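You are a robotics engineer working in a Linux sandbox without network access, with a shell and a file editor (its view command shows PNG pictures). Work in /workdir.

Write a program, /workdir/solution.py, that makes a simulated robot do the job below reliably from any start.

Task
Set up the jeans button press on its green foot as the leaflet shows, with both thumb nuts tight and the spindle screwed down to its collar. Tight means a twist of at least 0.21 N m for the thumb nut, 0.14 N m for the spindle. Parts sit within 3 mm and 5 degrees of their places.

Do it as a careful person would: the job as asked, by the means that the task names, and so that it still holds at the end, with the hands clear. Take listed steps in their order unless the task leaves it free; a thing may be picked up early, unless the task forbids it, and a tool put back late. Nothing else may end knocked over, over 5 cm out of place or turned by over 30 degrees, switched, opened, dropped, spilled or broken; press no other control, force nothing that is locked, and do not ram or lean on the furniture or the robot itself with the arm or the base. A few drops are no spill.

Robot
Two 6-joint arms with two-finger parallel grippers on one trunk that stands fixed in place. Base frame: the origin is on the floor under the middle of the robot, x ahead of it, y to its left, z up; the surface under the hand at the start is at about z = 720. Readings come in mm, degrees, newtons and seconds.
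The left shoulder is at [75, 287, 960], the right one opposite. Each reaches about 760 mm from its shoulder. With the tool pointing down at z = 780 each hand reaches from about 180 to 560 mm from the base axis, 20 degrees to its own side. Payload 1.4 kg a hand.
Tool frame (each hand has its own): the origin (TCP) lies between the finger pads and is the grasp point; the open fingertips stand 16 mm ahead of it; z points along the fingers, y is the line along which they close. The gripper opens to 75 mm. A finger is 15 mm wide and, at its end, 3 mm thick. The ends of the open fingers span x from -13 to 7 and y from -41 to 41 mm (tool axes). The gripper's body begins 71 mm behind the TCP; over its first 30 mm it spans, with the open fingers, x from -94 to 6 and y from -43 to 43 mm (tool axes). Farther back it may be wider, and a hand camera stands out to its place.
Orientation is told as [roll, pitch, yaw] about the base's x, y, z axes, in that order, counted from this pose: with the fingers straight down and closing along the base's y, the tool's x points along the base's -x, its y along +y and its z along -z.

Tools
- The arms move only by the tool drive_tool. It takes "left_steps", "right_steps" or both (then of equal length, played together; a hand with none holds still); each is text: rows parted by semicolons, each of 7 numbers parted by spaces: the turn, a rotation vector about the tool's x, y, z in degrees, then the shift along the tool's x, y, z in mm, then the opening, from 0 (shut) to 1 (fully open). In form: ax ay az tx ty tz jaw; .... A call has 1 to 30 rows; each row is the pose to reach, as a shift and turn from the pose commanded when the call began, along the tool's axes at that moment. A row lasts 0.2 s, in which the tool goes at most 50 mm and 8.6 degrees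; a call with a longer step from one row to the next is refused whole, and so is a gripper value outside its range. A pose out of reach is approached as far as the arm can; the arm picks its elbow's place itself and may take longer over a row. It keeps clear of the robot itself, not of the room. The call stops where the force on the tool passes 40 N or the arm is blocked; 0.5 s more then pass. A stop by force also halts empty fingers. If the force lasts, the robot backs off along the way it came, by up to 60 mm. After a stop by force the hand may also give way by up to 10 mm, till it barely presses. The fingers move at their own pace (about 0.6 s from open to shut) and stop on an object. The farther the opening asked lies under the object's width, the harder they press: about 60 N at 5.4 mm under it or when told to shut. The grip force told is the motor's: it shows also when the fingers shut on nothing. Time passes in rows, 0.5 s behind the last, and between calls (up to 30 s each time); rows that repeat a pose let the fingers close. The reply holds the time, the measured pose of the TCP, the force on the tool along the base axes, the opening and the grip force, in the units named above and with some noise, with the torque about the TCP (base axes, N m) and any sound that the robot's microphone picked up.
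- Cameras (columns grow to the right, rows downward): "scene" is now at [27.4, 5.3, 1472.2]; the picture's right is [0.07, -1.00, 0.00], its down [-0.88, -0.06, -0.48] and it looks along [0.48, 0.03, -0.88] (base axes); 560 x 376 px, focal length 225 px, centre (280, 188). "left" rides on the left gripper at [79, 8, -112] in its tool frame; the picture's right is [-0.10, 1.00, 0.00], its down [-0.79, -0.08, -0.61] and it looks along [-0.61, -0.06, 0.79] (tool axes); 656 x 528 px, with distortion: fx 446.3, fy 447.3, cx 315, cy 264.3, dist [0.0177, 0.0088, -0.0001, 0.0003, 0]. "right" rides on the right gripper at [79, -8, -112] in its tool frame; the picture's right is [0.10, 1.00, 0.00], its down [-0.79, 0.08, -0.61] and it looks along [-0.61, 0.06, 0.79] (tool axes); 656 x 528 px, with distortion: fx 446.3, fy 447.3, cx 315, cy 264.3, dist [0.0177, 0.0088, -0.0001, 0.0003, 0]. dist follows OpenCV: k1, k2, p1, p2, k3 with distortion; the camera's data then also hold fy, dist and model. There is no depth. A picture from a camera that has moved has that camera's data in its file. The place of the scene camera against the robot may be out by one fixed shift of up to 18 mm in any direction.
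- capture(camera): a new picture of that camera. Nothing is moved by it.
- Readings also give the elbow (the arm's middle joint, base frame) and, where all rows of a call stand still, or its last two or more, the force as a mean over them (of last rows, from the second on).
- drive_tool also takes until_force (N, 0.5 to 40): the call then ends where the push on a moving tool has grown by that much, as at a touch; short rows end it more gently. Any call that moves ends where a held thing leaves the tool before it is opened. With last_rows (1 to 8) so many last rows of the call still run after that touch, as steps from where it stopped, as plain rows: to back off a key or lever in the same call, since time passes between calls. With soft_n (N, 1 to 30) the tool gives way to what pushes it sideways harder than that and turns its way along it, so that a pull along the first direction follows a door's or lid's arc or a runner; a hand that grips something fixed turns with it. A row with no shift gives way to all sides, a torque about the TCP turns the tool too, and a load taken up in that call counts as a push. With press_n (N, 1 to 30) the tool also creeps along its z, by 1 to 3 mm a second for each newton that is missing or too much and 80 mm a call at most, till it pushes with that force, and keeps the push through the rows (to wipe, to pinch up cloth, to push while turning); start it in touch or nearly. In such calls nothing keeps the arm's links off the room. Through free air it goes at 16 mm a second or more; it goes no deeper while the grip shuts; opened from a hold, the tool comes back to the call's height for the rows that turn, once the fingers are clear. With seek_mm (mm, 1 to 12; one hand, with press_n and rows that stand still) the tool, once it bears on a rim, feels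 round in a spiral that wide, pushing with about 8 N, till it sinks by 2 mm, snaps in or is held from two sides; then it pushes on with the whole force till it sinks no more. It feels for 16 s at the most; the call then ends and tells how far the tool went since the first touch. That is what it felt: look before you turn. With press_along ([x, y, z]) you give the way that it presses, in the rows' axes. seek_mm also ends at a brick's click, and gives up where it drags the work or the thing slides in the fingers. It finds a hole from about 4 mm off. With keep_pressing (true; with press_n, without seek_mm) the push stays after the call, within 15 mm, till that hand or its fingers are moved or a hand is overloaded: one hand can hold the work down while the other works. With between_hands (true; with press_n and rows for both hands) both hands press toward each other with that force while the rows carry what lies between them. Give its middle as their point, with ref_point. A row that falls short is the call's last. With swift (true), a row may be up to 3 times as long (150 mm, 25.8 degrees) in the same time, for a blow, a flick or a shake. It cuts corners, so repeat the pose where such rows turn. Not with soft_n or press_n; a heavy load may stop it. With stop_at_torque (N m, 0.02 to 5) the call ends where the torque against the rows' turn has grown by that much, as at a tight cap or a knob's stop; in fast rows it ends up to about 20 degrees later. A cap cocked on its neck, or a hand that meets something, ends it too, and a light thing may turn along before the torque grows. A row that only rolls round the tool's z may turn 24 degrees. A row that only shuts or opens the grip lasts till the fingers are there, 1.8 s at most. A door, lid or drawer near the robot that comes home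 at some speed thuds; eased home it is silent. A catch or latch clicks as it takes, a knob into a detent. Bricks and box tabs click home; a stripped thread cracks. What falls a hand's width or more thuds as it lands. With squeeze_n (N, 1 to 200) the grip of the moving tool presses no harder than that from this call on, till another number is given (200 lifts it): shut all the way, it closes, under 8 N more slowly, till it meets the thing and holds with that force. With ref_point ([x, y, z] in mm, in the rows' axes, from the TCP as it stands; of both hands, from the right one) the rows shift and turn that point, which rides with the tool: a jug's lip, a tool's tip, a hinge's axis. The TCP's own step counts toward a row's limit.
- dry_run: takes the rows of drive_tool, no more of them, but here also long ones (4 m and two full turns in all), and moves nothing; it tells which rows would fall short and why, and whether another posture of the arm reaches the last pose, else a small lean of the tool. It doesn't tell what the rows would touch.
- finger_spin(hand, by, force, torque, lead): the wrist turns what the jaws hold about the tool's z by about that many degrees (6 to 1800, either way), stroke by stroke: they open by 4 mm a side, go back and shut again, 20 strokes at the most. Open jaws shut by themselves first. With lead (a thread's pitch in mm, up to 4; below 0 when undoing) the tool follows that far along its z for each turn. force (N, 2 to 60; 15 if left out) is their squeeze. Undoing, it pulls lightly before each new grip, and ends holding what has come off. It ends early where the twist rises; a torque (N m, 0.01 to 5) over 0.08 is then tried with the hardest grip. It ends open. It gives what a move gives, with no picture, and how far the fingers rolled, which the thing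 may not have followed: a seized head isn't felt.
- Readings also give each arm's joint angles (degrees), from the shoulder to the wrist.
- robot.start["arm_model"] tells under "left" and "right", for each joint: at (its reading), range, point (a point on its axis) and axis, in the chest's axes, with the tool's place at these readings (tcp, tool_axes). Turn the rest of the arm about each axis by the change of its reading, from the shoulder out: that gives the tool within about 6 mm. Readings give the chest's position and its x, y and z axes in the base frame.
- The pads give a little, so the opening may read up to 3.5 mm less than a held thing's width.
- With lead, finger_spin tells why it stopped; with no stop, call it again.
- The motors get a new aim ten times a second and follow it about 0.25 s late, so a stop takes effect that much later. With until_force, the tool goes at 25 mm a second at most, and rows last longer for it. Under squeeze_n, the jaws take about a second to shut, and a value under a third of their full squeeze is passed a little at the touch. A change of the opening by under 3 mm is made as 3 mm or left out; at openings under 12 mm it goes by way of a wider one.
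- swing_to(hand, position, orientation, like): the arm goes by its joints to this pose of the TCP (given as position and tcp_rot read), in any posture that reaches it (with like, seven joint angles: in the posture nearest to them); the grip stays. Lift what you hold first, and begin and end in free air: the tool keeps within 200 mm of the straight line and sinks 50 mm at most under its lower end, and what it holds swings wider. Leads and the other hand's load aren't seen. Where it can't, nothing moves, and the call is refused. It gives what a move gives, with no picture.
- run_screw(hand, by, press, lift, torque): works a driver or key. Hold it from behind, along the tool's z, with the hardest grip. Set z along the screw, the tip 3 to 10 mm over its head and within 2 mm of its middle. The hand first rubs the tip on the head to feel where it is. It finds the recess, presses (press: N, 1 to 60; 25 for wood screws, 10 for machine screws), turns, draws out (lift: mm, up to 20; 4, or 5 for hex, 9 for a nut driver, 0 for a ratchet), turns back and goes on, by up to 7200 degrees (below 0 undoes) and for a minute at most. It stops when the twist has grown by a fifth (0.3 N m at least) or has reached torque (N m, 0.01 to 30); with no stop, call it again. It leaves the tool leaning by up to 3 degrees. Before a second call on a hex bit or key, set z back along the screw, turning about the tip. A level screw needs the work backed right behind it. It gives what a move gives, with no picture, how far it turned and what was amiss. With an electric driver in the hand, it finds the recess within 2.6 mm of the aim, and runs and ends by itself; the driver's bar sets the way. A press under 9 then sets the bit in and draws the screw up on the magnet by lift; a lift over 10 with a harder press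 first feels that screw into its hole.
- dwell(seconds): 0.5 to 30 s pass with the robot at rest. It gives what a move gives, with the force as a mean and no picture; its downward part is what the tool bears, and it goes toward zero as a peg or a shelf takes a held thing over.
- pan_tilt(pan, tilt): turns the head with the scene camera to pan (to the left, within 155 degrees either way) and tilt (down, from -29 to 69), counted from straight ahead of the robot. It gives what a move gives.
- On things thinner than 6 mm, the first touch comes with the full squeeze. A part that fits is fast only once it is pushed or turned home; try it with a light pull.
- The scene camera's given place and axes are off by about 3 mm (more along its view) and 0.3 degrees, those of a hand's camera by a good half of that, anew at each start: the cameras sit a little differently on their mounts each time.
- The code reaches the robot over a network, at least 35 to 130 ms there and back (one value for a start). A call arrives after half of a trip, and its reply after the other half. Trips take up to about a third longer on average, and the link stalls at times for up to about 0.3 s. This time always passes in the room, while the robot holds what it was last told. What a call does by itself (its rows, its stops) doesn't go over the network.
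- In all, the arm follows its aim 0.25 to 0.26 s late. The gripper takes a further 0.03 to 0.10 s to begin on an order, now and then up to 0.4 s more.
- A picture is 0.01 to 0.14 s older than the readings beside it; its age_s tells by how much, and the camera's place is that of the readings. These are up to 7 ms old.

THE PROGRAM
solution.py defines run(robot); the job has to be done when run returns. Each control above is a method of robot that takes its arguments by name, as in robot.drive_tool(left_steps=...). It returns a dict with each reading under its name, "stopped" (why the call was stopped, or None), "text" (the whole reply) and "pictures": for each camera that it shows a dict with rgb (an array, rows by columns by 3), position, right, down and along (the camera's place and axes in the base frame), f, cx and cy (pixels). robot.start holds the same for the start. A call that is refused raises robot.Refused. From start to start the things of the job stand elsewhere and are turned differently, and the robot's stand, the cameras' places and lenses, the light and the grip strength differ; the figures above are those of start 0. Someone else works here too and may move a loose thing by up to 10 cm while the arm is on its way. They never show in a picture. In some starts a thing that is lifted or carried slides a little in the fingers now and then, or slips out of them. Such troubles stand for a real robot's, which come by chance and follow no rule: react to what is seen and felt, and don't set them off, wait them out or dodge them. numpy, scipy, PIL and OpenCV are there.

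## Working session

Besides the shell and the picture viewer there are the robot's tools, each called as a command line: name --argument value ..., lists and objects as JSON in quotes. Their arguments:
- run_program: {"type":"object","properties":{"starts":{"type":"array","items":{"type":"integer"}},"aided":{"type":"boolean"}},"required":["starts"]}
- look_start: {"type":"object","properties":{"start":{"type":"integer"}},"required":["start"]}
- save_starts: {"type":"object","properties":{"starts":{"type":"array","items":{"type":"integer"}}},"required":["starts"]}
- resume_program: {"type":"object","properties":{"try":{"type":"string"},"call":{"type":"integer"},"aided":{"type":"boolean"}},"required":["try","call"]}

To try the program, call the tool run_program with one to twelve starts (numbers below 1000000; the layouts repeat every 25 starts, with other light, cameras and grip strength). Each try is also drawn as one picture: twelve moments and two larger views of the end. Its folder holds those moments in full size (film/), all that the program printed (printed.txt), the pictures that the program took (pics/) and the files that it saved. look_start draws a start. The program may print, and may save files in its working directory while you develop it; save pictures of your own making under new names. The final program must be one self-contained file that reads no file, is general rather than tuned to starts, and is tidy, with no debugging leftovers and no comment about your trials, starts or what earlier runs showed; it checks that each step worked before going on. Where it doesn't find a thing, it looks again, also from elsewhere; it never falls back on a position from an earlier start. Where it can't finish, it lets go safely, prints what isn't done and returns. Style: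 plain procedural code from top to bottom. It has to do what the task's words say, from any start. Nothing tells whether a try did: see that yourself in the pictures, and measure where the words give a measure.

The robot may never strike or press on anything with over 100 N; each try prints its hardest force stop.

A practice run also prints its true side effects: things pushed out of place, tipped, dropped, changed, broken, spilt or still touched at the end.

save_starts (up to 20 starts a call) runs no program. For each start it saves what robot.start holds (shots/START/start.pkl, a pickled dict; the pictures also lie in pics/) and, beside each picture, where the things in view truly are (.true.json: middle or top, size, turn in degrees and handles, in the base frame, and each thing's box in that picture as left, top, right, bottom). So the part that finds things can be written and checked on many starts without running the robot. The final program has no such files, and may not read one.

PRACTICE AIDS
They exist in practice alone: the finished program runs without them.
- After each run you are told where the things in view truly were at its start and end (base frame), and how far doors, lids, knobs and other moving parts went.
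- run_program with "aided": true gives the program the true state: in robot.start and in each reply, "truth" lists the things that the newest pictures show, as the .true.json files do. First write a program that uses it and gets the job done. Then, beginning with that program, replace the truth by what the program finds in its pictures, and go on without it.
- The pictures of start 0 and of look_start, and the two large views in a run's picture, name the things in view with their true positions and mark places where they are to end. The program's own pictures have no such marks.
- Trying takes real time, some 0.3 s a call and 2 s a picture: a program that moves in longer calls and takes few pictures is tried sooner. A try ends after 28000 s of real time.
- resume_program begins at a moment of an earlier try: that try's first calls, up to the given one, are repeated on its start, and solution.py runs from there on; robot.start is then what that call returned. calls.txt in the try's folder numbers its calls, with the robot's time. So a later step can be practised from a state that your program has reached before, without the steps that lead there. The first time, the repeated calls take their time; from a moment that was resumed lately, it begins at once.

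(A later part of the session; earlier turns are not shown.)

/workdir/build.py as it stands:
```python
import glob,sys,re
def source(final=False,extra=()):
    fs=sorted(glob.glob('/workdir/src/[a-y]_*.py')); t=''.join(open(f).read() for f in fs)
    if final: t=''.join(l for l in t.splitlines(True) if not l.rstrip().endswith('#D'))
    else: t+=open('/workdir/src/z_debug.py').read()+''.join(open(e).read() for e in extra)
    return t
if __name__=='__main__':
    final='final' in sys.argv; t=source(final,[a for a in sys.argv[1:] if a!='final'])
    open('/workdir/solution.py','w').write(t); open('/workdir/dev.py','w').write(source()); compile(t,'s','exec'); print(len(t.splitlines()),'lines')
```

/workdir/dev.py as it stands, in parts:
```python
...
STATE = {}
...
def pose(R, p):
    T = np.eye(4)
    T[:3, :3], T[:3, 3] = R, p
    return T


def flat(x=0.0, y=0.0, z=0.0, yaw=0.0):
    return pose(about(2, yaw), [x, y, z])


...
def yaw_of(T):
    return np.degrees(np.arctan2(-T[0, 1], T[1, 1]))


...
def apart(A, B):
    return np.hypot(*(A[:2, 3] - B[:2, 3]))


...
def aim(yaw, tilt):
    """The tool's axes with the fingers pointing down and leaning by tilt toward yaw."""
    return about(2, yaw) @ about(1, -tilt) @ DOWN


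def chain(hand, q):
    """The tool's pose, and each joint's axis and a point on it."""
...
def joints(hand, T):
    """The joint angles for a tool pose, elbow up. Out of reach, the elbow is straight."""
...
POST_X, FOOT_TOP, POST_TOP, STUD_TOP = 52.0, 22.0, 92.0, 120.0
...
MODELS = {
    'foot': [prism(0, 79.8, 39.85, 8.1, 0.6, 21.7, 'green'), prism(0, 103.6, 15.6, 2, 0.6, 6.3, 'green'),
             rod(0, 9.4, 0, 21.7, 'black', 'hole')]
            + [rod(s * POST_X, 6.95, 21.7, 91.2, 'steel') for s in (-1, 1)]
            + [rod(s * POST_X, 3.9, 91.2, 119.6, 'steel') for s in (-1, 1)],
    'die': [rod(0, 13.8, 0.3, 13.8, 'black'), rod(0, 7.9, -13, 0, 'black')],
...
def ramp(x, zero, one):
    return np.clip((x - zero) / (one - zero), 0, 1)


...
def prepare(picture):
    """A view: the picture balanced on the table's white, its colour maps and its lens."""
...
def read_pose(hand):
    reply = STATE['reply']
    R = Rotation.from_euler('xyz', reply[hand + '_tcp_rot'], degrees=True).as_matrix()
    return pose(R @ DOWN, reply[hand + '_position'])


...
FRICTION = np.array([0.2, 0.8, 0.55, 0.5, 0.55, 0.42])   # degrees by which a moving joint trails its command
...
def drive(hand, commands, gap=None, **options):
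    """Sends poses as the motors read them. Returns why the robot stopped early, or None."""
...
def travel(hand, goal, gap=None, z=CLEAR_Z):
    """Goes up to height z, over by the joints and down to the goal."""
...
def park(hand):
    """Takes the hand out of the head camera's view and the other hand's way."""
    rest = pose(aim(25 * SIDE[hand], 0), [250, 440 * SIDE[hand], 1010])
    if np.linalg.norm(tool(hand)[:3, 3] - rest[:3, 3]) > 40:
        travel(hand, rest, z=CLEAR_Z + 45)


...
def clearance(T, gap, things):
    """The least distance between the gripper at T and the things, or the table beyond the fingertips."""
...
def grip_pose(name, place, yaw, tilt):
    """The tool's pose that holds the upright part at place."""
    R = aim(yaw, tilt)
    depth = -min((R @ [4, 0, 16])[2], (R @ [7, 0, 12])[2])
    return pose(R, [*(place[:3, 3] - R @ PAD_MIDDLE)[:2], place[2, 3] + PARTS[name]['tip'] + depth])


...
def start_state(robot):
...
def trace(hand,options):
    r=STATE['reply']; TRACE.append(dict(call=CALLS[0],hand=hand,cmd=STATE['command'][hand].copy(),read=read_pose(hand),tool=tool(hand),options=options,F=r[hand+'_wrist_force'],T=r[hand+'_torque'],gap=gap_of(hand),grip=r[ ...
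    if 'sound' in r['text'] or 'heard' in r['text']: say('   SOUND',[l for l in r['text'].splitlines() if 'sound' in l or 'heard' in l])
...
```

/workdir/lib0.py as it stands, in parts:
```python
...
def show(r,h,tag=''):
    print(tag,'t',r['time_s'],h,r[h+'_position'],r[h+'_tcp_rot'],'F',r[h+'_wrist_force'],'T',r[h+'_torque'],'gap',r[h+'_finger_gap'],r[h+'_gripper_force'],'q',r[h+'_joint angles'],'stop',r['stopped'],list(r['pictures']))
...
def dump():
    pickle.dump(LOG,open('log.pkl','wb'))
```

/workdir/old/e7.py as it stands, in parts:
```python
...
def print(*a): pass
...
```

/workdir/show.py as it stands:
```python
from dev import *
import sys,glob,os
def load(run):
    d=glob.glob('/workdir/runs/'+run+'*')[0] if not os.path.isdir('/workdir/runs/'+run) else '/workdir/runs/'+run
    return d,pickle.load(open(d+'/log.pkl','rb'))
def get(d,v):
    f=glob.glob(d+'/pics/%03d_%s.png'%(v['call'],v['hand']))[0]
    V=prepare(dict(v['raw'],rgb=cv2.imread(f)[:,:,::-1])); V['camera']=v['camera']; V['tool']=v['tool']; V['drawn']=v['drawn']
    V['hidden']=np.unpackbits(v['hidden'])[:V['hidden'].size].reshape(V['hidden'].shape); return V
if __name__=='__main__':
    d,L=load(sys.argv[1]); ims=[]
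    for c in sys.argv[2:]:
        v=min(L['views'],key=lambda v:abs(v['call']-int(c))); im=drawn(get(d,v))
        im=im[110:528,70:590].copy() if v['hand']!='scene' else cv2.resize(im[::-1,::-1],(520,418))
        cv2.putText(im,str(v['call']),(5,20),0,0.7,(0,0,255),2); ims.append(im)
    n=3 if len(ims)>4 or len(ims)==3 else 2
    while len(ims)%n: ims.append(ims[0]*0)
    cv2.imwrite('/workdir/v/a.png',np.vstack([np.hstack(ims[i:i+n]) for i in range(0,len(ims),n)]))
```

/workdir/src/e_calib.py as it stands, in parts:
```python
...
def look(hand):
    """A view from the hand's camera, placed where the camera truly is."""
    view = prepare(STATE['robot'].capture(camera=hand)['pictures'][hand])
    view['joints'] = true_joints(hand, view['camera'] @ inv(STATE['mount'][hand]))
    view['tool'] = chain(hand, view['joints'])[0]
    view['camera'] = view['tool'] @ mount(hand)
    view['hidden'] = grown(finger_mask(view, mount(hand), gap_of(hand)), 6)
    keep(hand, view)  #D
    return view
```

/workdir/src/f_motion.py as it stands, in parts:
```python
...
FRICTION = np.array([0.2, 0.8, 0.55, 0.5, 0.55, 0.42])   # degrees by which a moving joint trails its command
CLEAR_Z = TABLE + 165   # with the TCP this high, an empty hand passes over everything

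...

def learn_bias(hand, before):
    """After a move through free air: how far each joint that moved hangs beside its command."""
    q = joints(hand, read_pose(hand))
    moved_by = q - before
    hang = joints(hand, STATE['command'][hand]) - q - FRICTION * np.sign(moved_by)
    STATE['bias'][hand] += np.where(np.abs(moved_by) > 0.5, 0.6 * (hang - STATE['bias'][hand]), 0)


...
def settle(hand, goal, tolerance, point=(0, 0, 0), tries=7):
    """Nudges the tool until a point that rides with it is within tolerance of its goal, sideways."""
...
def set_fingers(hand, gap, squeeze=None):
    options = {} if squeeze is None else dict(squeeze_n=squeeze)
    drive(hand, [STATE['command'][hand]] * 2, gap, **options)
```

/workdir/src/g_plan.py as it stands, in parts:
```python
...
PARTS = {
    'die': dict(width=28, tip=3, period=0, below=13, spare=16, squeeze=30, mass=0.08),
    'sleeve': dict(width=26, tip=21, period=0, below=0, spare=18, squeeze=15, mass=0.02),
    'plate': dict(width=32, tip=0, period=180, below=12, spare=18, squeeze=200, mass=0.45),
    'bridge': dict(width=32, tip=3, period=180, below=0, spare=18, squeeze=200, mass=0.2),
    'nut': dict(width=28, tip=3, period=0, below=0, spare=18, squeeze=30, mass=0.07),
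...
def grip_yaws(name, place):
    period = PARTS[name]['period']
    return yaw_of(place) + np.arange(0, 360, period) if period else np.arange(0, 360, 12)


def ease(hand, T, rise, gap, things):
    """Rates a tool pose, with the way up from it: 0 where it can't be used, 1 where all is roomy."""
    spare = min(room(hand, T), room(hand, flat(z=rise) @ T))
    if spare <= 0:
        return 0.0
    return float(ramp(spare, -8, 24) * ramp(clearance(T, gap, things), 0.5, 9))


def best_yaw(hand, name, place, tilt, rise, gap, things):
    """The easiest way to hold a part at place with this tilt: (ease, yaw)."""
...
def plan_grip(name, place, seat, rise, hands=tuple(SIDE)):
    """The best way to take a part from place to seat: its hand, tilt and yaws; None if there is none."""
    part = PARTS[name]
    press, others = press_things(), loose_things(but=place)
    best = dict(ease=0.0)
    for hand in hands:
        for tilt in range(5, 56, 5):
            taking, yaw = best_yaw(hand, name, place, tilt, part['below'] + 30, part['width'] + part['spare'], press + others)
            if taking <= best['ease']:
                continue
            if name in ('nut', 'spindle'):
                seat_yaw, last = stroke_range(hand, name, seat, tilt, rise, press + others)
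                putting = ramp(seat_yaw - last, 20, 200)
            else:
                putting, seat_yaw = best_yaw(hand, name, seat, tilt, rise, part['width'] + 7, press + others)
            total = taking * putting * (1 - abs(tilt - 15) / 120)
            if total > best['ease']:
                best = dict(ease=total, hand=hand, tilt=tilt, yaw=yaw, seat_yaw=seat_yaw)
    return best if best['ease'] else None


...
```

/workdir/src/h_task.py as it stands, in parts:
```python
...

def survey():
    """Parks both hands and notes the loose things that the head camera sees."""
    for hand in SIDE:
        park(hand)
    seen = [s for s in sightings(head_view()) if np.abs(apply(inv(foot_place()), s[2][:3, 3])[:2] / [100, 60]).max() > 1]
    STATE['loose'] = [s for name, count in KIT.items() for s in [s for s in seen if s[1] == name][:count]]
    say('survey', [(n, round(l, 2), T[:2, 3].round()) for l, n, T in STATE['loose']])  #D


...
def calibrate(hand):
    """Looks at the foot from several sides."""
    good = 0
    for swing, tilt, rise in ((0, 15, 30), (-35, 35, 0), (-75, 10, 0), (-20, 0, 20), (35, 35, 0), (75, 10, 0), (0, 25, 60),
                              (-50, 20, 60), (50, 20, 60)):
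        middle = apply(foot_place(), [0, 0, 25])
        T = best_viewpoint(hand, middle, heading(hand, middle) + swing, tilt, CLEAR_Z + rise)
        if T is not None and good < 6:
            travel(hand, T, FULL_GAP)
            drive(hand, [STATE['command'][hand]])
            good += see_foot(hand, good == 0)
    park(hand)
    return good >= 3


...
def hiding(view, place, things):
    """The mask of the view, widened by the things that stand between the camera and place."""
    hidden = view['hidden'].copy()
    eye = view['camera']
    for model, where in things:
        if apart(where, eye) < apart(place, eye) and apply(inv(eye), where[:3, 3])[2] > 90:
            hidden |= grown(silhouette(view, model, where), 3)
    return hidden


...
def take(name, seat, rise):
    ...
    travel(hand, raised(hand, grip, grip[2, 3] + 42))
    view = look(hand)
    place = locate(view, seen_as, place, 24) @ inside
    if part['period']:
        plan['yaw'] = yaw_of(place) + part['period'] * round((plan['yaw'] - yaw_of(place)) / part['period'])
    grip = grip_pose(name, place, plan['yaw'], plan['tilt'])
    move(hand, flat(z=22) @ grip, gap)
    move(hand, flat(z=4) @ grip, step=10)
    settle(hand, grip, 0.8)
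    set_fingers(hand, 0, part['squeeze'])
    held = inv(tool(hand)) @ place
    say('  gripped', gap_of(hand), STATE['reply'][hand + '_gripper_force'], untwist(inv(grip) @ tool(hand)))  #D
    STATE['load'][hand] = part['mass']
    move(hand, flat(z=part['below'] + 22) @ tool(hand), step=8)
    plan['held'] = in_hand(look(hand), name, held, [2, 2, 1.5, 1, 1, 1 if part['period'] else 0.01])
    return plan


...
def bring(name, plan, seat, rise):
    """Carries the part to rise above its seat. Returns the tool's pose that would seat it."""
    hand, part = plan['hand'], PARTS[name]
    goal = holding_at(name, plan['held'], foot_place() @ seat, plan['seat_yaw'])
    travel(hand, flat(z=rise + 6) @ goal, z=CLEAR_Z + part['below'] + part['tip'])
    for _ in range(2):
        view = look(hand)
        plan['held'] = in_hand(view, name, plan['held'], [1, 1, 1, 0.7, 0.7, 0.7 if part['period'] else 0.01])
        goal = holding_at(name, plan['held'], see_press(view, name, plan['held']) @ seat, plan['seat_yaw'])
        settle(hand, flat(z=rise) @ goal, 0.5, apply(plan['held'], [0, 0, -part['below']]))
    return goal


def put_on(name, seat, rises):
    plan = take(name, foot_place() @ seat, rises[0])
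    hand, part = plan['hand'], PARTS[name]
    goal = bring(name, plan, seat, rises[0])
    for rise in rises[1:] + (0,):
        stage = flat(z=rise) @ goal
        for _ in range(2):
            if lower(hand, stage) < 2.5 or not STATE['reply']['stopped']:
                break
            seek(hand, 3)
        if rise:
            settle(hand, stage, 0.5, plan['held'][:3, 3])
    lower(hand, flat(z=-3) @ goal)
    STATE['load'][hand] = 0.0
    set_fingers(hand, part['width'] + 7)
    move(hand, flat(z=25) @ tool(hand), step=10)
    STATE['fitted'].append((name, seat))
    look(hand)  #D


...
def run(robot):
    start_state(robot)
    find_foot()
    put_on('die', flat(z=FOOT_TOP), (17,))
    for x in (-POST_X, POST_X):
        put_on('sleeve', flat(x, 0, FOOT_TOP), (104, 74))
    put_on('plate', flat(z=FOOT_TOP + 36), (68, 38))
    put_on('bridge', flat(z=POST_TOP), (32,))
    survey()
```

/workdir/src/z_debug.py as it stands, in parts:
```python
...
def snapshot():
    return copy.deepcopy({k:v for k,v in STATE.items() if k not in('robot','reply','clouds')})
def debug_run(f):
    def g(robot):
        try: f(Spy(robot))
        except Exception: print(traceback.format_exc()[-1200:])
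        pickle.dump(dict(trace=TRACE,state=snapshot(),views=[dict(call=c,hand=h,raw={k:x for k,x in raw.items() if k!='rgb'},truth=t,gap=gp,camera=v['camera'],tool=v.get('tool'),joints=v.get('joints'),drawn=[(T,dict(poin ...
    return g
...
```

View /workdir/v/a.png

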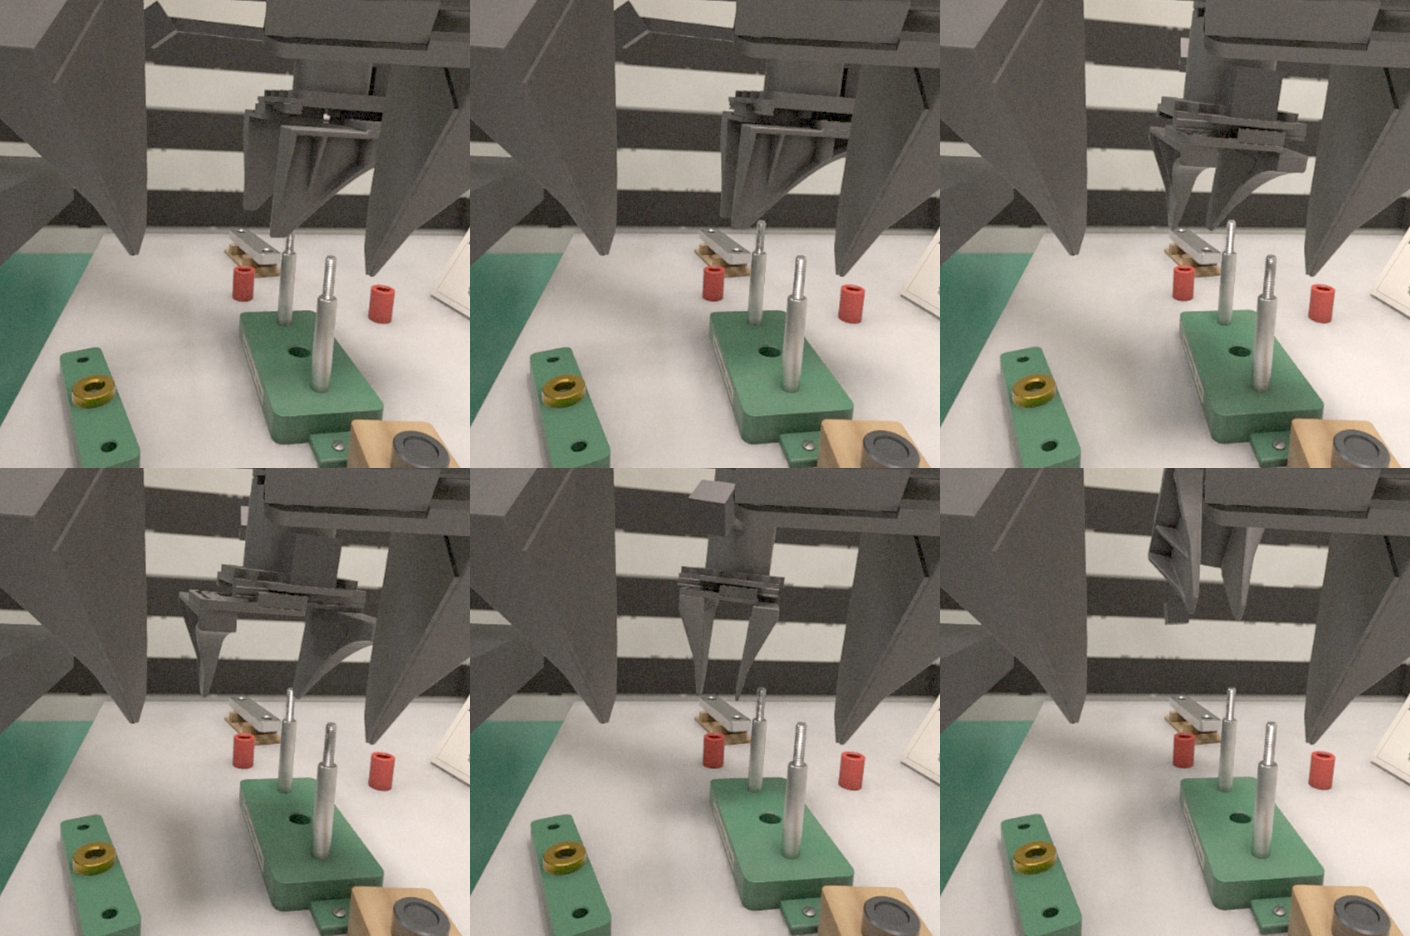

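```bash
cd /workdir && python3 - <<'E'
s=open('show.py').read()
s=s.replace("""    f=glob.glob(d+'/pics/%03d_%s.png'%(v['call'],v['hand']))[0]
""","""    f=v['file']
""").replace("    return d,pickle.load(open(d+'/log.pkl','rb'))","""    L=pickle.load(open(d+'/log.pkl','rb'))
    fs=sorted([f for f in glob.glob(d+'/pics/*.png') if not os.path.basename(f).startswith('000_')],key=lambda f:int(os.path.basename(f).split('_')[0]))
    for v,f in zip(L['views'],fs[-len(L['views']):]): v['file']=f
    return d,L""")
open('show.py','w').write(s)
E
python3 show.py 011 48 50 61 71 100 107; cat > tr.py <<'E'
from show import *
np.set_printoptions(precision=2,suppress=True,linewidth=220,formatter={'float':lambda x:'%5.2f'%x})
d,L=load(sys.argv[1]); a,b=int(sys.argv[2]),int(sys.argv[3]); prev={}
for t in L['trace']:
    h=t['hand']; q=joints(h,t['read']); c=joints(h,t['cmd'])
    if a<=t['call']<=b and h in prev: print(t['call'],'dc',c-prev[h][1],'dq',q-prev[h][0],'lag',c-q,t['tool'][:3,3].round(1))
    prev[h]=(q,c)
E
python3 tr.py 011 62 80; python3 tr.py 011 110 119; sed -n 60,70p runs/011_start0/calls.txt
```

```text
62 dc [15.48 -14.76 35.93 -9.70 -19.28 -49.08] dq [15.44 -16.68 34.49 -8.66 -18.34 -48.63] lag [ 0.02  0.40  0.14 -0.38 -0.68 -0.28] [401.90 65.30 778.30]
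64 dc [-0.60  0.65 -1.52 -0.85 -0.12 -0.18] dq [-0.22  0.87 -0.50 -0.54 -0.16 -0.27] lag [-0.36  0.18 -0.88 -0.69 -0.64 -0.19] [403.40 62.10 774.70]
65 dc [-0.24 -1.53 -0.25 -0.31  0.00  0.87] dq [-0.07 -0.12 -0.29 -0.32 -0.12  0.25] lag [-0.53 -1.23 -0.84 -0.68 -0.53  0.42] [405.80 59.40 777.00]
66 dc [-0.17 -0.10  0.00  0.00  0.97 -0.71] dq [-0.37  0.03 -0.14 -0.15  0.42 -0.05] lag [-0.34 -1.36 -0.70 -0.53  0.03 -0.25] [406.20 57.50 777.30]
67 dc [ 0.76 -0.13  1.19  1.06 -0.94 -0.12] dq [ 0.32 -0.21  0.52  0.06 -0.38 -0.14] lag [ 0.10 -1.28 -0.03  0.46 -0.52 -0.23] [404.40 60.20 776.70]
68 dc [-0.34  1.59 -1.19  0.10  0.94  0.00] dq [-0.32  0.08 -0.65  0.58  0.22 -0.18] lag [ 0.08  0.23 -0.57 -0.02  0.19 -0.05] [405.00 57.90 778.40]
69 dc [ 0.34  0.00  1.17 -1.23 -0.93  0.84] dq [ 0.32  0.01  0.17 -0.56 -0.60  0.26] lag [ 0.10  0.21  0.43 -0.69 -0.15  0.53] [406.20 57.70 778.20]
70 dc [-0.34  0.00  0.14  0.94  1.28 -0.71] dq [-0.06  0.04  0.68  0.16  0.65 -0.14] lag [-0.17  0.18 -0.11  0.09  0.48 -0.05] [402.50 61.70 774.80]
72 dc [-0.10 -1.35 -1.45 -0.00 -1.03  0.74] dq [-0.21 -0.11 -0.25  0.07 -0.14  0.39] lag [-0.07 -1.07 -1.30  0.02 -0.40  0.30] [402.60 59.20 776.60]
73 dc [ 0.40  1.36 -0.37 -0.76  0.94 -0.71] dq [ 0.39  0.10 -0.71 -0.14  0.21 -0.35] lag [-0.05  0.19 -0.97 -0.60  0.32 -0.07] [409.10 59.40 778.80]
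74 dc [-0.34  0.00  1.33  0.85 -0.94  0.71] dq [-0.29  0.03  0.09  0.13 -0.14  0.17] lag [-0.11  0.16  0.28  0.13 -0.47  0.47] [406.50 57.90 778.20]
75 dc [ 0.00 -1.36  0.25 -0.85  0.00 -0.71] dq [-0.04 -0.11 -0.06  0.20  0.09 -0.16] lag [-0.06 -1.08  0.58 -0.93 -0.56 -0.08] [406.50 57.90 779.10]
76 dc [ 0.34  1.36  0.31 -0.26 -0.12  0.71] dq [ 0.19  0.11  0.52 -0.69 -0.03  0.49] lag [ 0.09  0.17  0.37 -0.49 -0.65  0.14] [406.00 59.50 776.60]
77 dc [-0.34 -1.36 -1.34  1.26 -0.08 -0.71] dq [-0.21 -0.11 -0.35  1.00 -0.03 -0.46] lag [-0.03 -1.08 -0.62 -0.23 -0.70 -0.11] [404.20 58.90 778.20]
78 dc [ 0.34  1.36  0.94 -1.23 -0.06  0.00] dq [ 0.26  0.10  0.48 -1.38 -0.10 -0.01] lag [ 0.05  0.18 -0.17 -0.09 -0.66 -0.10] [406.90 59.10 776.40]
79 dc [-0.34  2.22  0.74 -2.47  1.19  0.00] dq [-0.32  1.96  0.29 -1.90  0.27  0.05] lag [ 0.03  0.44  0.28 -0.66  0.26 -0.15] [405.60 58.10 762.60]
80 dc [ 0.34  0.68  0.20 -0.81 -0.93  0.00] dq [ 0.29  0.38  0.25 -0.70 -0.33 -0.04] lag [ 0.08  0.74  0.23 -0.77 -0.34 -0.11] [406.20 59.10 759.50]
110 dc [ 0.37  4.02  4.19 -7.99 -1.19 -0.81] dq [ 0.17  4.01  3.25 -7.12 -0.51 -0.13] lag [ 0.02  0.61  0.47 -0.83 -0.37 -0.25] [403.90 -1.80 846.60]
111 dc [-0.37 -1.48  0.00 -0.17  1.02  0.78] dq [-0.11 -0.11  0.49 -0.91  0.28  0.26] lag [-0.24 -0.75 -0.02 -0.09  0.37  0.27] [404.30 -1.70 846.80]
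112 dc [ 0.00 -0.27 -1.02  1.43 -0.00 -0.71] dq [-0.16 -0.03 -0.08  0.30  0.09 -0.04] lag [-0.08 -0.99 -0.96  1.04  0.28 -0.40] [404.60 -2.80 846.70]
113 dc [ 0.34 -0.24 -0.43  0.44 -0.93 -0.18] dq [ 0.19 -0.14 -0.43  0.61 -0.41 -0.20] lag [ 0.07 -1.09 -0.96  0.87 -0.25 -0.38] [404.90 -1.90 848.90]
114 dc [ 0.00 -0.10  0.00 -1.18  0.94  0.00] dq [ 0.12 -0.05 -0.23 -0.14  0.17 -0.04] lag [-0.05 -1.14 -0.73 -0.16  0.52 -0.34] [405.40  0.60 850.90]
115 dc [-0.34 -0.05  1.37 -0.00  0.18  0.89] dq [-0.20 -0.08  0.05  0.11  0.23  0.19] lag [-0.19 -1.11  0.59 -0.27  0.47  0.35] [405.70 -0.60 850.90]
116 dc [ 0.34 -0.00  0.18 -0.14 -1.12 -0.71] dq [-0.05 -0.15  0.24  0.02 -0.07 -0.18] lag [ 0.20 -0.96  0.53 -0.43 -0.57 -0.18] [405.10 -1.80 850.70]
117 dc [ 0.10  2.02 -1.12 -0.16 -0.00  0.71] dq [ 0.12  0.13  0.04 -0.07 -0.01  0.25] lag [ 0.18  0.92 -0.63 -0.52 -0.56  0.29] [404.40 -1.40 849.60]
118 dc [-0.25 12.13  4.62 -15.40  0.43 -0.78] dq [ 0.11 11.68  3.69 -15.17 -0.06 -0.37] lag [-0.18  1.37  0.30 -0.76 -0.08 -0.12] [402.90 -1.50 776.60]
119 dc [-0.19  0.93 -0.98 -1.15  0.51  0.78] dq [-0.04 -0.09  0.09 -0.11  0.09  0.11] lag [-0.33  2.39 -0.77 -1.81  0.34  0.55] [403.00 -1.60 777.10]
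60 93.5 s drive_tool
61 93.6 s capture
62 97.9 s drive_tool
63 98.0 s capture
64 98.9 s drive_tool
65 99.7 s drive_tool
66 100.5 s drive_tool
67 101.4 s drive_tool
68 102.4 s drive_tool
69 103.2 s drive_tool
70 104.0 s drive_tool
```

View /workdir/v/a.png

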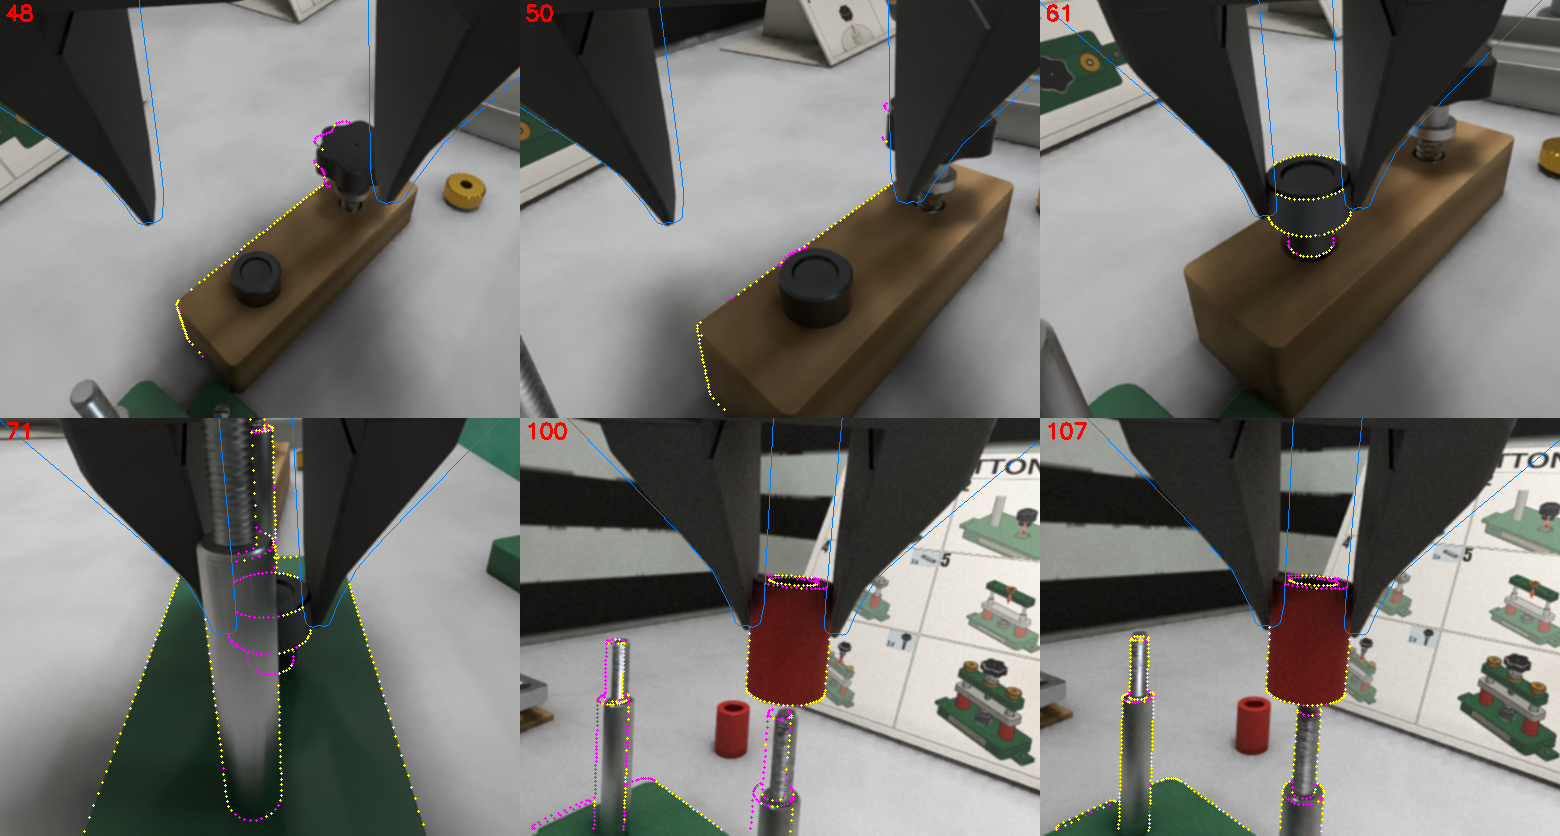

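```bash
cd /workdir && cat > x1.py <<'E'
def run(robot):
    start_state(robot); h='left'; rng=np.random.default_rng(0)
    T0=pose(aim(-20,25),[420,80,930]); park('right'); travel(h,T0)
    q0=joints(h,T0); out=[]
    def st(tag,qs):
        drive(h,[chain(h,q)[0] for q in qs]); out.append((tag,np.array(qs[-1]),joints(h,read_pose(h)),STATE['reply'][h+'_wrist_force']))
    st('init',[q0]*3)
    for j in (1,2,3):
        q=q0.copy()
        for d in [.15]*12+[-.15]*22+[.15]*10:
            q=q+np.eye(6)[j]*d; st('j%d'%j,[q])
    for tag,amps in (('d1',[1.5,-1.3,1.1,-.9,.7,-.5,0]),('d2',[1.4,1.4,-1.25,-1.25,1.1,1.1,-.95,-.95,.8,.8,-.65,-.65,0]),('d3',[3,-2.7,2.4,-2.1,1.8,-1.5,1.2,-.9,.6,0])):
        for k in range(14):
            q=q0+rng.normal(0,0.4,6); st(tag,[q+a*FRICTION for a in amps])
    pickle.dump(out,open('out.pkl','wb'))
run=debug_run(run)
E
python3 build.py x1.py
```

```text
1180 lines
```

run_program --starts '[0]' --aided true

```text
start 0: the program ran to its end; ended at 239 s after 179 calls; force stops 0; side effects: none; picture: runs/012_start0/film.png
truly, at the start (base frame, mm): cup die middle [437.0, -98.0, 756.0], turned -97.0 degrees; punch plate middle [431.0, 342.0, 743.0], turned -79.0 degrees; bridge middle [257.0, 10.0, 733.0], turned 108.0 degrees; spring sleeve middle [541.0, 149.0, 738.0], turned 28.0 degrees; spring sleeve middle [396.0, 216.0, 738.0], turned -64.0 degrees; thumb nut middle [375.0, -266.0, 728.0], turned -21.0 degrees; thumb nut middle [299.0, -253.0, 728.0], turned 111.0 degrees; spindle middle [426.0, -183.0, 765.0], turned -97.0 degrees; die block middle [431.0, -143.0, 738.0], turned -97.0 degrees; scrap tray middle [417.0, -425.0, 737.0], turned -90.0 degrees; plate rest middle [431.0, 342.0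, 731.0], turned -79.0 degrees
truly, at the end (base frame, mm): cup die middle [437.0, -98.0, 756.0], turned -97.0 degrees; punch plate middle [431.0, 342.0, 743.0], turned -79.0 degrees; bridge middle [257.0, 10.0, 733.0], turned 108.0 degrees; spring sleeve middle [541.0, 149.0, 738.0], turned 28.0 degrees; spring sleeve middle [396.0, 216.0, 738.0], turned -64.0 degrees; thumb nut middle [375.0, -266.0, 728.0], turned -21.0 degrees; thumb nut middle [299.0, -253.0, 728.0], turned 111.0 degrees; spindle middle [426.0, -183.0, 765.0], turned -97.0 degrees; die block middle [431.0, -143.0, 738.0], turned -97.0 degrees; clamp nut middle [407.0, -650.0, 869.0], turned -90.0 degrees; plate rest middle [431.0, 342.0, 731.0], turned -79.0 degrees; grader lid middle [407.0, -650.0, 844.0], turned -90.0 degrees; red sieve middle [407.0, -650.0, 822.0], turned -90.0 degrees; scrap tray middle [417.0, -425.0, 737.0], turned -90.0 degrees; cracked sieve middle [407.0, -650.0, 801.0], turned -90.0 degrees; leaflet middle [752.0, 8.0, 853.0], turned -85.0 degrees
```

```bash
cd /workdir && python3 - <<'E'
from dev import *
np.set_printoptions(linewidth=250,formatter={'float':lambda x:'%5.2f'%x})
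O=pickle.load(open('runs/012_start0/out.pkl','rb')); q0=O[0][1]
for j in (1,2,3):
    A=[o for o in O if o[0]=='j%d'%j]; print('joint',j); print('c',np.array([o[1][j]-q0[j] for o in A])[::1])
    for k in (1,2,3): print(k,np.array([o[2][k]-q0[k] for o in A]))
for t in ('d1','d2','d3'):
    A=[o for o in O if o[0]==t]; lag=np.array([o[1]-o[2] for o in A]); e=np.array([chain('left',o[2])[0][:3,3]-chain('left',o[1])[0][:3,3] for o in A]); print(t,lag.mean(0),lag.std(0),e.mean(0),e.std(0))
E
```

```text
joint 1
c [ 0.15  0.30  0.45  0.60  0.75  0.90  1.05  1.20  1.35  1.50  1.65  1.80  1.65  1.50  1.35  1.20  1.05  0.90  0.75  0.60  0.45  0.30  0.15  0.00 -0.15 -0.30 -0.45 -0.60 -0.75 -0.90 -1.05 -1.20 -1.35 -1.50 -1.35 -1.20 -1.05 -0.90 -0.75 -0.60 -0.45
 -0.30 -0.15  0.00]
1 [-0.01  0.04  0.03  0.07  0.14  0.24  0.46  0.59  0.57  0.60  1.12  1.13  1.13  1.21  1.20  1.19  1.21  1.21  1.20  1.20  1.09  1.12  0.98  0.98  0.95  0.95  0.57  0.53  0.53  0.06 -0.07 -0.07 -0.30 -0.31 -0.31 -0.34 -0.34 -0.34 -0.35 -0.31 -0.29
 -0.31 -0.22 -0.20]
2 [-0.22 -0.24 -0.25 -0.22 -0.22 -0.18 -0.25 -0.24 -0.22 -0.21 -0.10 -0.12 -0.12 -0.07 -0.10 -0.08 -0.14 -0.18 -0.21 -0.22 -0.02 -0.08 -0.07 -0.07 -0.06 -0.08 -0.24 -0.18 -0.21 -0.27 -0.29 -0.23 -0.15 -0.12 -0.12 -0.10 -0.10 -0.04 -0.02 -0.06 -0.01
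  0.01 -0.12 -0.14]
3 [ 0.22  0.19  0.43  0.36  0.39  0.34  0.41  0.37  0.37  0.33  0.18  0.21  0.21  0.18  0.13  0.12  0.16  0.20  0.24  0.24  0.06  0.10  0.13  0.13  0.14  0.16  0.22  0.18  0.21  0.31  0.29  0.22  0.16  0.13  0.14  0.14  0.14  0.08  0.08  0.07  0.11
  0.10  0.23  0.24]
joint 2
c [ 0.15  0.30  0.45  0.60  0.75  0.90  1.05  1.20  1.35  1.50  1.65  1.80  1.65  1.50  1.35  1.20  1.05  0.90  0.75  0.60  0.45  0.30  0.15  0.00 -0.15 -0.30 -0.45 -0.60 -0.75 -0.90 -1.05 -1.20 -1.35 -1.50 -1.35 -1.20 -1.05 -0.90 -0.75 -0.60 -0.45
 -0.30 -0.15  0.00]
1 [-0.24 -0.26 -0.28 -0.25 -0.27 -0.27 -0.22 -0.22 -0.26 -0.22 -0.23 -0.23 -0.23 -0.21 -0.23 -0.23 -0.23 -0.21 -0.27 -0.23 -0.18 -0.20 -0.21 -0.17 -0.23 -0.19 -0.24 -0.20 -0.23 -0.17 -0.21 -0.20 -0.23 -0.23 -0.17 -0.18 -0.23 -0.20 -0.18 -0.22 -0.24
 -0.26 -0.23 -0.23]
2 [ 0.12  0.18  0.24  0.22  0.55  0.55  0.50  0.66  1.09  1.07  1.41  1.55  1.62  1.60  1.60  1.60  1.63  1.57  1.49  1.22  0.86  0.79  0.72  0.28  0.37  0.32  0.35  0.21 -0.14 -0.57 -1.08 -1.09 -1.08 -1.18 -1.29 -1.28 -1.09 -1.08 -1.10 -0.98 -0.67
 -0.46 -0.51 -0.19]
3 [ 0.02  0.19  0.15  0.25  0.12  0.12  0.21  0.28  0.21  0.28  0.26  0.32  0.25  0.25  0.27  0.17  0.15  0.06  0.00  0.04  0.04  0.02  0.02  0.09 -0.04 -0.02 -0.10 -0.02 -0.02  0.04  0.17  0.18  0.19  0.02  0.15  0.14 -0.09  0.25  0.26  0.18  0.10
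  0.21  0.25  0.12]
joint 3
c [ 0.15  0.30  0.45  0.60  0.75  0.90  1.05  1.20  1.35  1.50  1.65  1.80  1.65  1.50  1.35  1.20  1.05  0.90  0.75  0.60  0.45  0.30  0.15  0.00 -0.15 -0.30 -0.45 -0.60 -0.75 -0.90 -1.05 -1.20 -1.35 -1.50 -1.35 -1.20 -1.05 -0.90 -0.75 -0.60 -0.45
 -0.30 -0.15  0.00]
1 [-0.14 -0.18 -0.21 -0.23 -0.23 -0.20 -0.19 -0.16 -0.16 -0.24 -0.19 -0.21 -0.20 -0.22 -0.12 -0.26 -0.18 -0.18 -0.16 -0.16 -0.08 -0.19 -0.17 -0.16 -0.21 -0.12 -0.12 -0.12 -0.10 -0.20 -0.09 -0.18 -0.19 -0.18 -0.18 -0.19 -0.19 -0.15 -0.17 -0.17 -0.08
 -0.12 -0.11 -0.12]
2 [-0.31 -0.23 -0.24 -0.24 -0.21 -0.23 -0.23 -0.07 -0.09  0.06  0.02  0.09  0.11  0.10 -0.02  0.18  0.13  0.12  0.09  0.09 -0.11 -0.03  0.00 -0.03  0.01 -0.09 -0.06 -0.04 -0.06  0.04 -0.12  0.01  0.02  0.04  0.04  0.05  0.07  0.06  0.03  0.04 -0.08
  0.04 -0.01 -0.01]
3 [ 0.25  0.21  0.25  0.27  0.24  0.72  0.73  0.85  0.88  0.70  1.11  1.03  1.01  1.02  1.16  0.79  0.78  0.78  0.78  0.79  0.91  0.52  0.47  0.50  0.43  0.01 -0.02 -0.04 -0.04 -0.65 -0.51 -0.64 -1.17 -1.19 -1.19 -1.19 -1.19 -1.12 -0.78 -0.78 -0.64
 -0.31 -0.28 -0.26]
d1 [ 0.07 -0.24  0.03 -0.00 -0.06 -0.04] [ 0.20  0.20  0.21  0.19  0.13  0.13] [-0.15 -0.32 -1.53] [ 1.02  1.24  1.75]
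d2 [-0.05 -0.14 -0.16  0.06 -0.01  0.04] [ 0.14  0.14  0.21  0.24  0.14  0.21] [-0.28  0.69 -1.75] [ 0.60  1.09  1.01]
d3 [-0.05 -0.09 -0.23  0.02  0.03  0.06] [ 0.09  0.15  0.32  0.22  0.08  0.11] [-0.77  0.85 -1.89] [ 0.81  1.01  1.06]
```

```bash
cd /workdir
python3 - <<'E'
from dev import *
np.set_printoptions(linewidth=250,formatter={'float':lambda x:'%4.0f'%x})
STATE.update(clouds={})
foot=flat(400,0,720)
for name,seat,gap in (('die',flat(z=22),33),('die',flat(z=28),33),('sleeve',flat(52,0,26),32),('plate',flat(z=58),38)):
    print(name,'yaw',np.arange(0,181,10.))
    for tilt in range(0,50,5):
        print('%7d '%tilt,np.array([clearance(grip_pose(name,foot@seat,y,tilt),gap,[(MODELS['foot'][3:],foot)]) for y in range(0,181,10)]))
E
```

```text
die yaw [   0   10   20   30   40   50   60   70   80   90  100  110  120  130  140  150  160  170  180]
      0  [  -2   -2   -6   -6   -7   -4   -3    1    3    4    3    1   -3   -4   -7   -6   -6   -2   -2]
      5  [  -2   -2   -6   -6   -6   -4   -3    1    3    4    3    1   -3   -4   -6   -6   -6   -2   -2]
     10  [  -2   -2   -3   -4   -6   -3   -2    1    3    4    3    1   -2   -3   -6   -4   -3   -2   -2]
     15  [  -2   -2   -3   -2   -4   -3   -3    0    3    4    3    0   -3   -3   -4   -2   -3   -2   -2]
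     20  [   2    2   -3   -2   -1   -3   -3    1    3    4    3    1   -3   -3   -1   -2   -3    2    2]
     25  [   3    3    1   -3   -1   -4   -3    0    3    4    3    0   -3   -4   -1   -3    1    3    3]
     30  [  -4   -2    1   -1   -4   -7   -3    0    3    4    3    0   -3   -7   -4   -1    1   -2   -4]
     35  [  -2   -2   -2   -5   -5   -7   -3    1    3    4    3    1   -3   -7   -5   -5   -2   -2   -2]
     40  [  -1   -1   -5   -6   -6   -7   -3    0    3    4    3    0   -3   -7   -6   -6   -5   -1   -1]
     45  [  -3   -3   -6   -6   -5   -6   -2    0    3    5    3    0   -2   -6   -5   -6   -6   -3   -3]
die yaw [   0   10   20   30   40   50   60   70   80   90  100  110  120  130  140  150  160  170  180]
      0  [  -2   -2   -6   -6   -7   -4   -3    1    3    4    3    1   -3   -4   -7   -6   -6   -2   -2]
      5  [  -2   -2   -3   -6   -6   -2   -3    1    3    4    3    1   -3   -2   -6   -6   -3   -2   -2]
     10  [  -2   -2   -3   -4   -4   -2   -2    1    3    4    3    1   -2   -2   -4   -4   -3   -2   -2]
     15  [   2    2   -3   -2   -2   -3   -3    0    3    4    3    0   -3   -3   -2   -2   -3    2    2]
     20  [   6    4   -2   -2   -1   -3   -2    1    3    4    3    1   -2   -3   -1   -2   -2    4    6]
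     25  [   3    3    2    2   -1   -3   -3    1    3    4    3    1   -3   -3   -1    2    2    3    3]
     30  [  -2   -2    1   -1   -2   -7   -3    0    3    4    3    0   -3   -7   -2   -1    1   -2   -2]
     35  [  -2   -2   -1   -3   -5   -7   -2    1    3    4    3    1   -2   -7   -5   -3   -1   -2   -2]
     40  [  -1    0   -5   -6   -6   -7   -3    0    3    4    3    0   -3   -7   -6   -6   -5    0   -1]
     45  [  -3   -3   -6   -6   -5   -6   -2    0    3    6    3    0   -2   -6   -5   -6   -6   -3   -3]
sleeve yaw [   0   10   20   30   40   50   60   70   80   90  100  110  120  130  140  150  160  170  180]
      0  [   1    1    1    1    1    1    1    1    1    1    1    1    1    1    1    1    1    1    1]
      5  [   2    2    2    2    2    2    2    2    2    2    2    2    2    2    2    2    2    2    2]
     10  [   3    3    3    3    3    3    3    3    3    3    3    3    3    3    3    3    3    3    3]
     15  [   4    4    4    4    4    4    4    4    4    4    4    4    4    4    4    4    4    4    4]
     20  [   4    4    4    4    4    4    4    4    4    4    4    4    4    4    4    4    4    4    4]
     25  [   5    5    5    5    5    5    5    5    5    5    5    5    5    5    5    5    5    5    5]
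     30  [   3    4    7    7    7    7    7    7    7    7    7    7    7    7    7    7    7    7    7]
     35  [   3    3    9    9    9    9    9    9    9    9    9    9    9    9    9    9    9    9    9]
     40  [  -1    1    9    9    9    9    9    9    9    9    9    9    9    9    9    9    9    9    9]
     45  [  -2   -2    9    9    9    9    9    9    9    9    9    9    9    9    9    9    9    9    9]
plate yaw [   0   10   20   30   40   50   60   70   80   90  100  110  120  130  140  150  160  170  180]
      0  [  13    6   -3   -2   -3   -3    1    3    5    5    5    3    1   -3   -3   -2   -3    6   13]
      5  [  15    6   -3   -3   -2   -2    1    4    5    6    5    4    1   -2   -2   -3   -3    6   15]
     10  [  15    6    0    0   -2   -1    2    3    5    6    5    3    2   -1   -2    0    0    6   15]
     15  [  17    9    5    4   -0    0    2    3    5    6    5    3    2    0   -0    4    5    9   17]
     20  [  22   15   10    8    4    3   -1    3    5    6    5    3   -1    3    4    8   10   15   22]
     25  [  18   16   11    7    3   -2   -1    3    5    7    5    3   -1   -2    3    7   11   16   18]
     30  [  13   12    6    3   -1   -2   -1    3    6    8    6    3   -1   -2   -1    3    6   12   13]
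     35  [   9    8    2   -1   -3   -3   -1    3    6    8    6    3   -1   -3   -3   -1    2    8    9]
     40  [   4    4   -2   -2   -3   -3   -1    3    7    9    7    3   -1   -3   -3   -2   -2    4    4]
     45  [   0   -0   -3   -1   -3   -2   -1    4    8   11    8    4   -1   -2   -3   -1   -3   -0    0]
```

```bash
cd /workdir && python3 - <<'E'
import re
def sub(f,a,b,n=1):
    s=open(f).read(); assert a in s,(f,a); open(f,'w').write(s.replace(a,b) if n==0 else s.replace(a,b,n))
sub('src/g_plan.py',"""    period = PARTS[name]['period']
    return yaw_of(place) + np.arange(0, 360, period) if period else np.arange(0, 360, 12)""","""    return yaw_of(place) + np.arange(0, 360, PARTS[name]['period'] or 10)""")
sub('src/g_plan.py',"tip=21","tip=23")
sub('src/g_plan.py',"ramp(clearance(T, gap, things), 0.5, 9)","ramp(clearance(T, gap, things), 0.5, 7)")
sub('src/g_plan.py',"best_yaw(hand, name, seat, tilt, rise, part['width'] + 7, press + others)","best_yaw(hand, name, flat(z=3) @ seat, tilt, rise, part['width'] + 5, press + others)")
sub('src/h_task.py',"if apart(where, eye) < apart(place, eye) and apply","if apart(where, place) > 40 and apart(where, eye) < apart(place, eye) and apply")
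sub('src/h_task.py',"[:count]]","[:count - sum(n == name for n, _ in STATE['fitted'])]]")
sub('src/h_task.py',"            drive(hand, [STATE['command'][hand]])\n","")
sub('src/h_task.py',"set_fingers(hand, part['width'] + 7)","set_fingers(hand, part['width'] + 5)")
sub('src/h_task.py',"    settle(hand, grip, 0.8)","    settle(hand, grip, 1.3)")
sub('src/h_task.py',"goal, 0.5, apply","goal, 0.8, apply")
sub('src/h_task.py',"stage, 0.5, plan","stage, 0.8, plan")
sub('src/h_task.py',"    STATE['load'][hand] = part['mass']\n","    bear(hand, part['mass'])\n")
sub('src/h_task.py',"    STATE['load'][hand] = 0.0\n    set_f","    bear(hand, 0.0)\n    set_f")
sub('src/e_calib.py',"""    view = prepare(STATE['robot'].capture(camera=hand)""","""    STATE['reply'] = STATE['robot'].dwell(seconds=0.5)
    view = prepare(STATE['robot'].capture(camera=hand)""")
sub('src/f_motion.py',"tries=7","tries=4")
sub('src/f_motion.py',"0.6 * (hang - STATE['bias'][hand])","0.3 * (hang - STATE['bias'][hand])")
sub('src/f_motion.py',"def learn_bias","""def bear(hand, mass):
    \"\"\"Notes a new load, for which the commands have to run higher.\"\"\"
    T, axes, points = chain(hand, joints(hand, read_pose(hand)))
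    levers = np.cross(axes, T[:3, 3] - points)[:, 2]
    STATE['bias'][hand] += 9.81e-3 * (mass - STATE['load'][hand]) * levers / STIFFNESS
    STATE['load'][hand] = mass


def learn_bias""")
sub('src/f_motion.py',"CLEAR_Z =","STIFFNESS = np.array([1.5, 1.5, 1.5, 0.2, 0.2, 0.2])      # N m for each degree\nCLEAR_Z =")
s=open('src/h_task.py').read()
s=s.replace("""    survey()

""" if False else "    put_on('bridge', flat(z=POST_TOP), (32,))\n    survey()\n","    put_on('bridge', flat(z=POST_TOP), (32,))\n    survey()\n    pickle.dump(snapshot(), open('state.pkl', 'wb'))  #D\n")
open('src/h_task.py','w').write(s)
E
cat > sub.py <<'E'
def sub(f,a,b,n=1):
    f='/workdir/src/'+f if '/' not in f else f
    s=open(f).read(); assert a in s,(f,a); open(f,'w').write(s.replace(a,b) if n==0 else s.replace(a,b,n))
E
python3 build.py
```

```text
1173 lines
```

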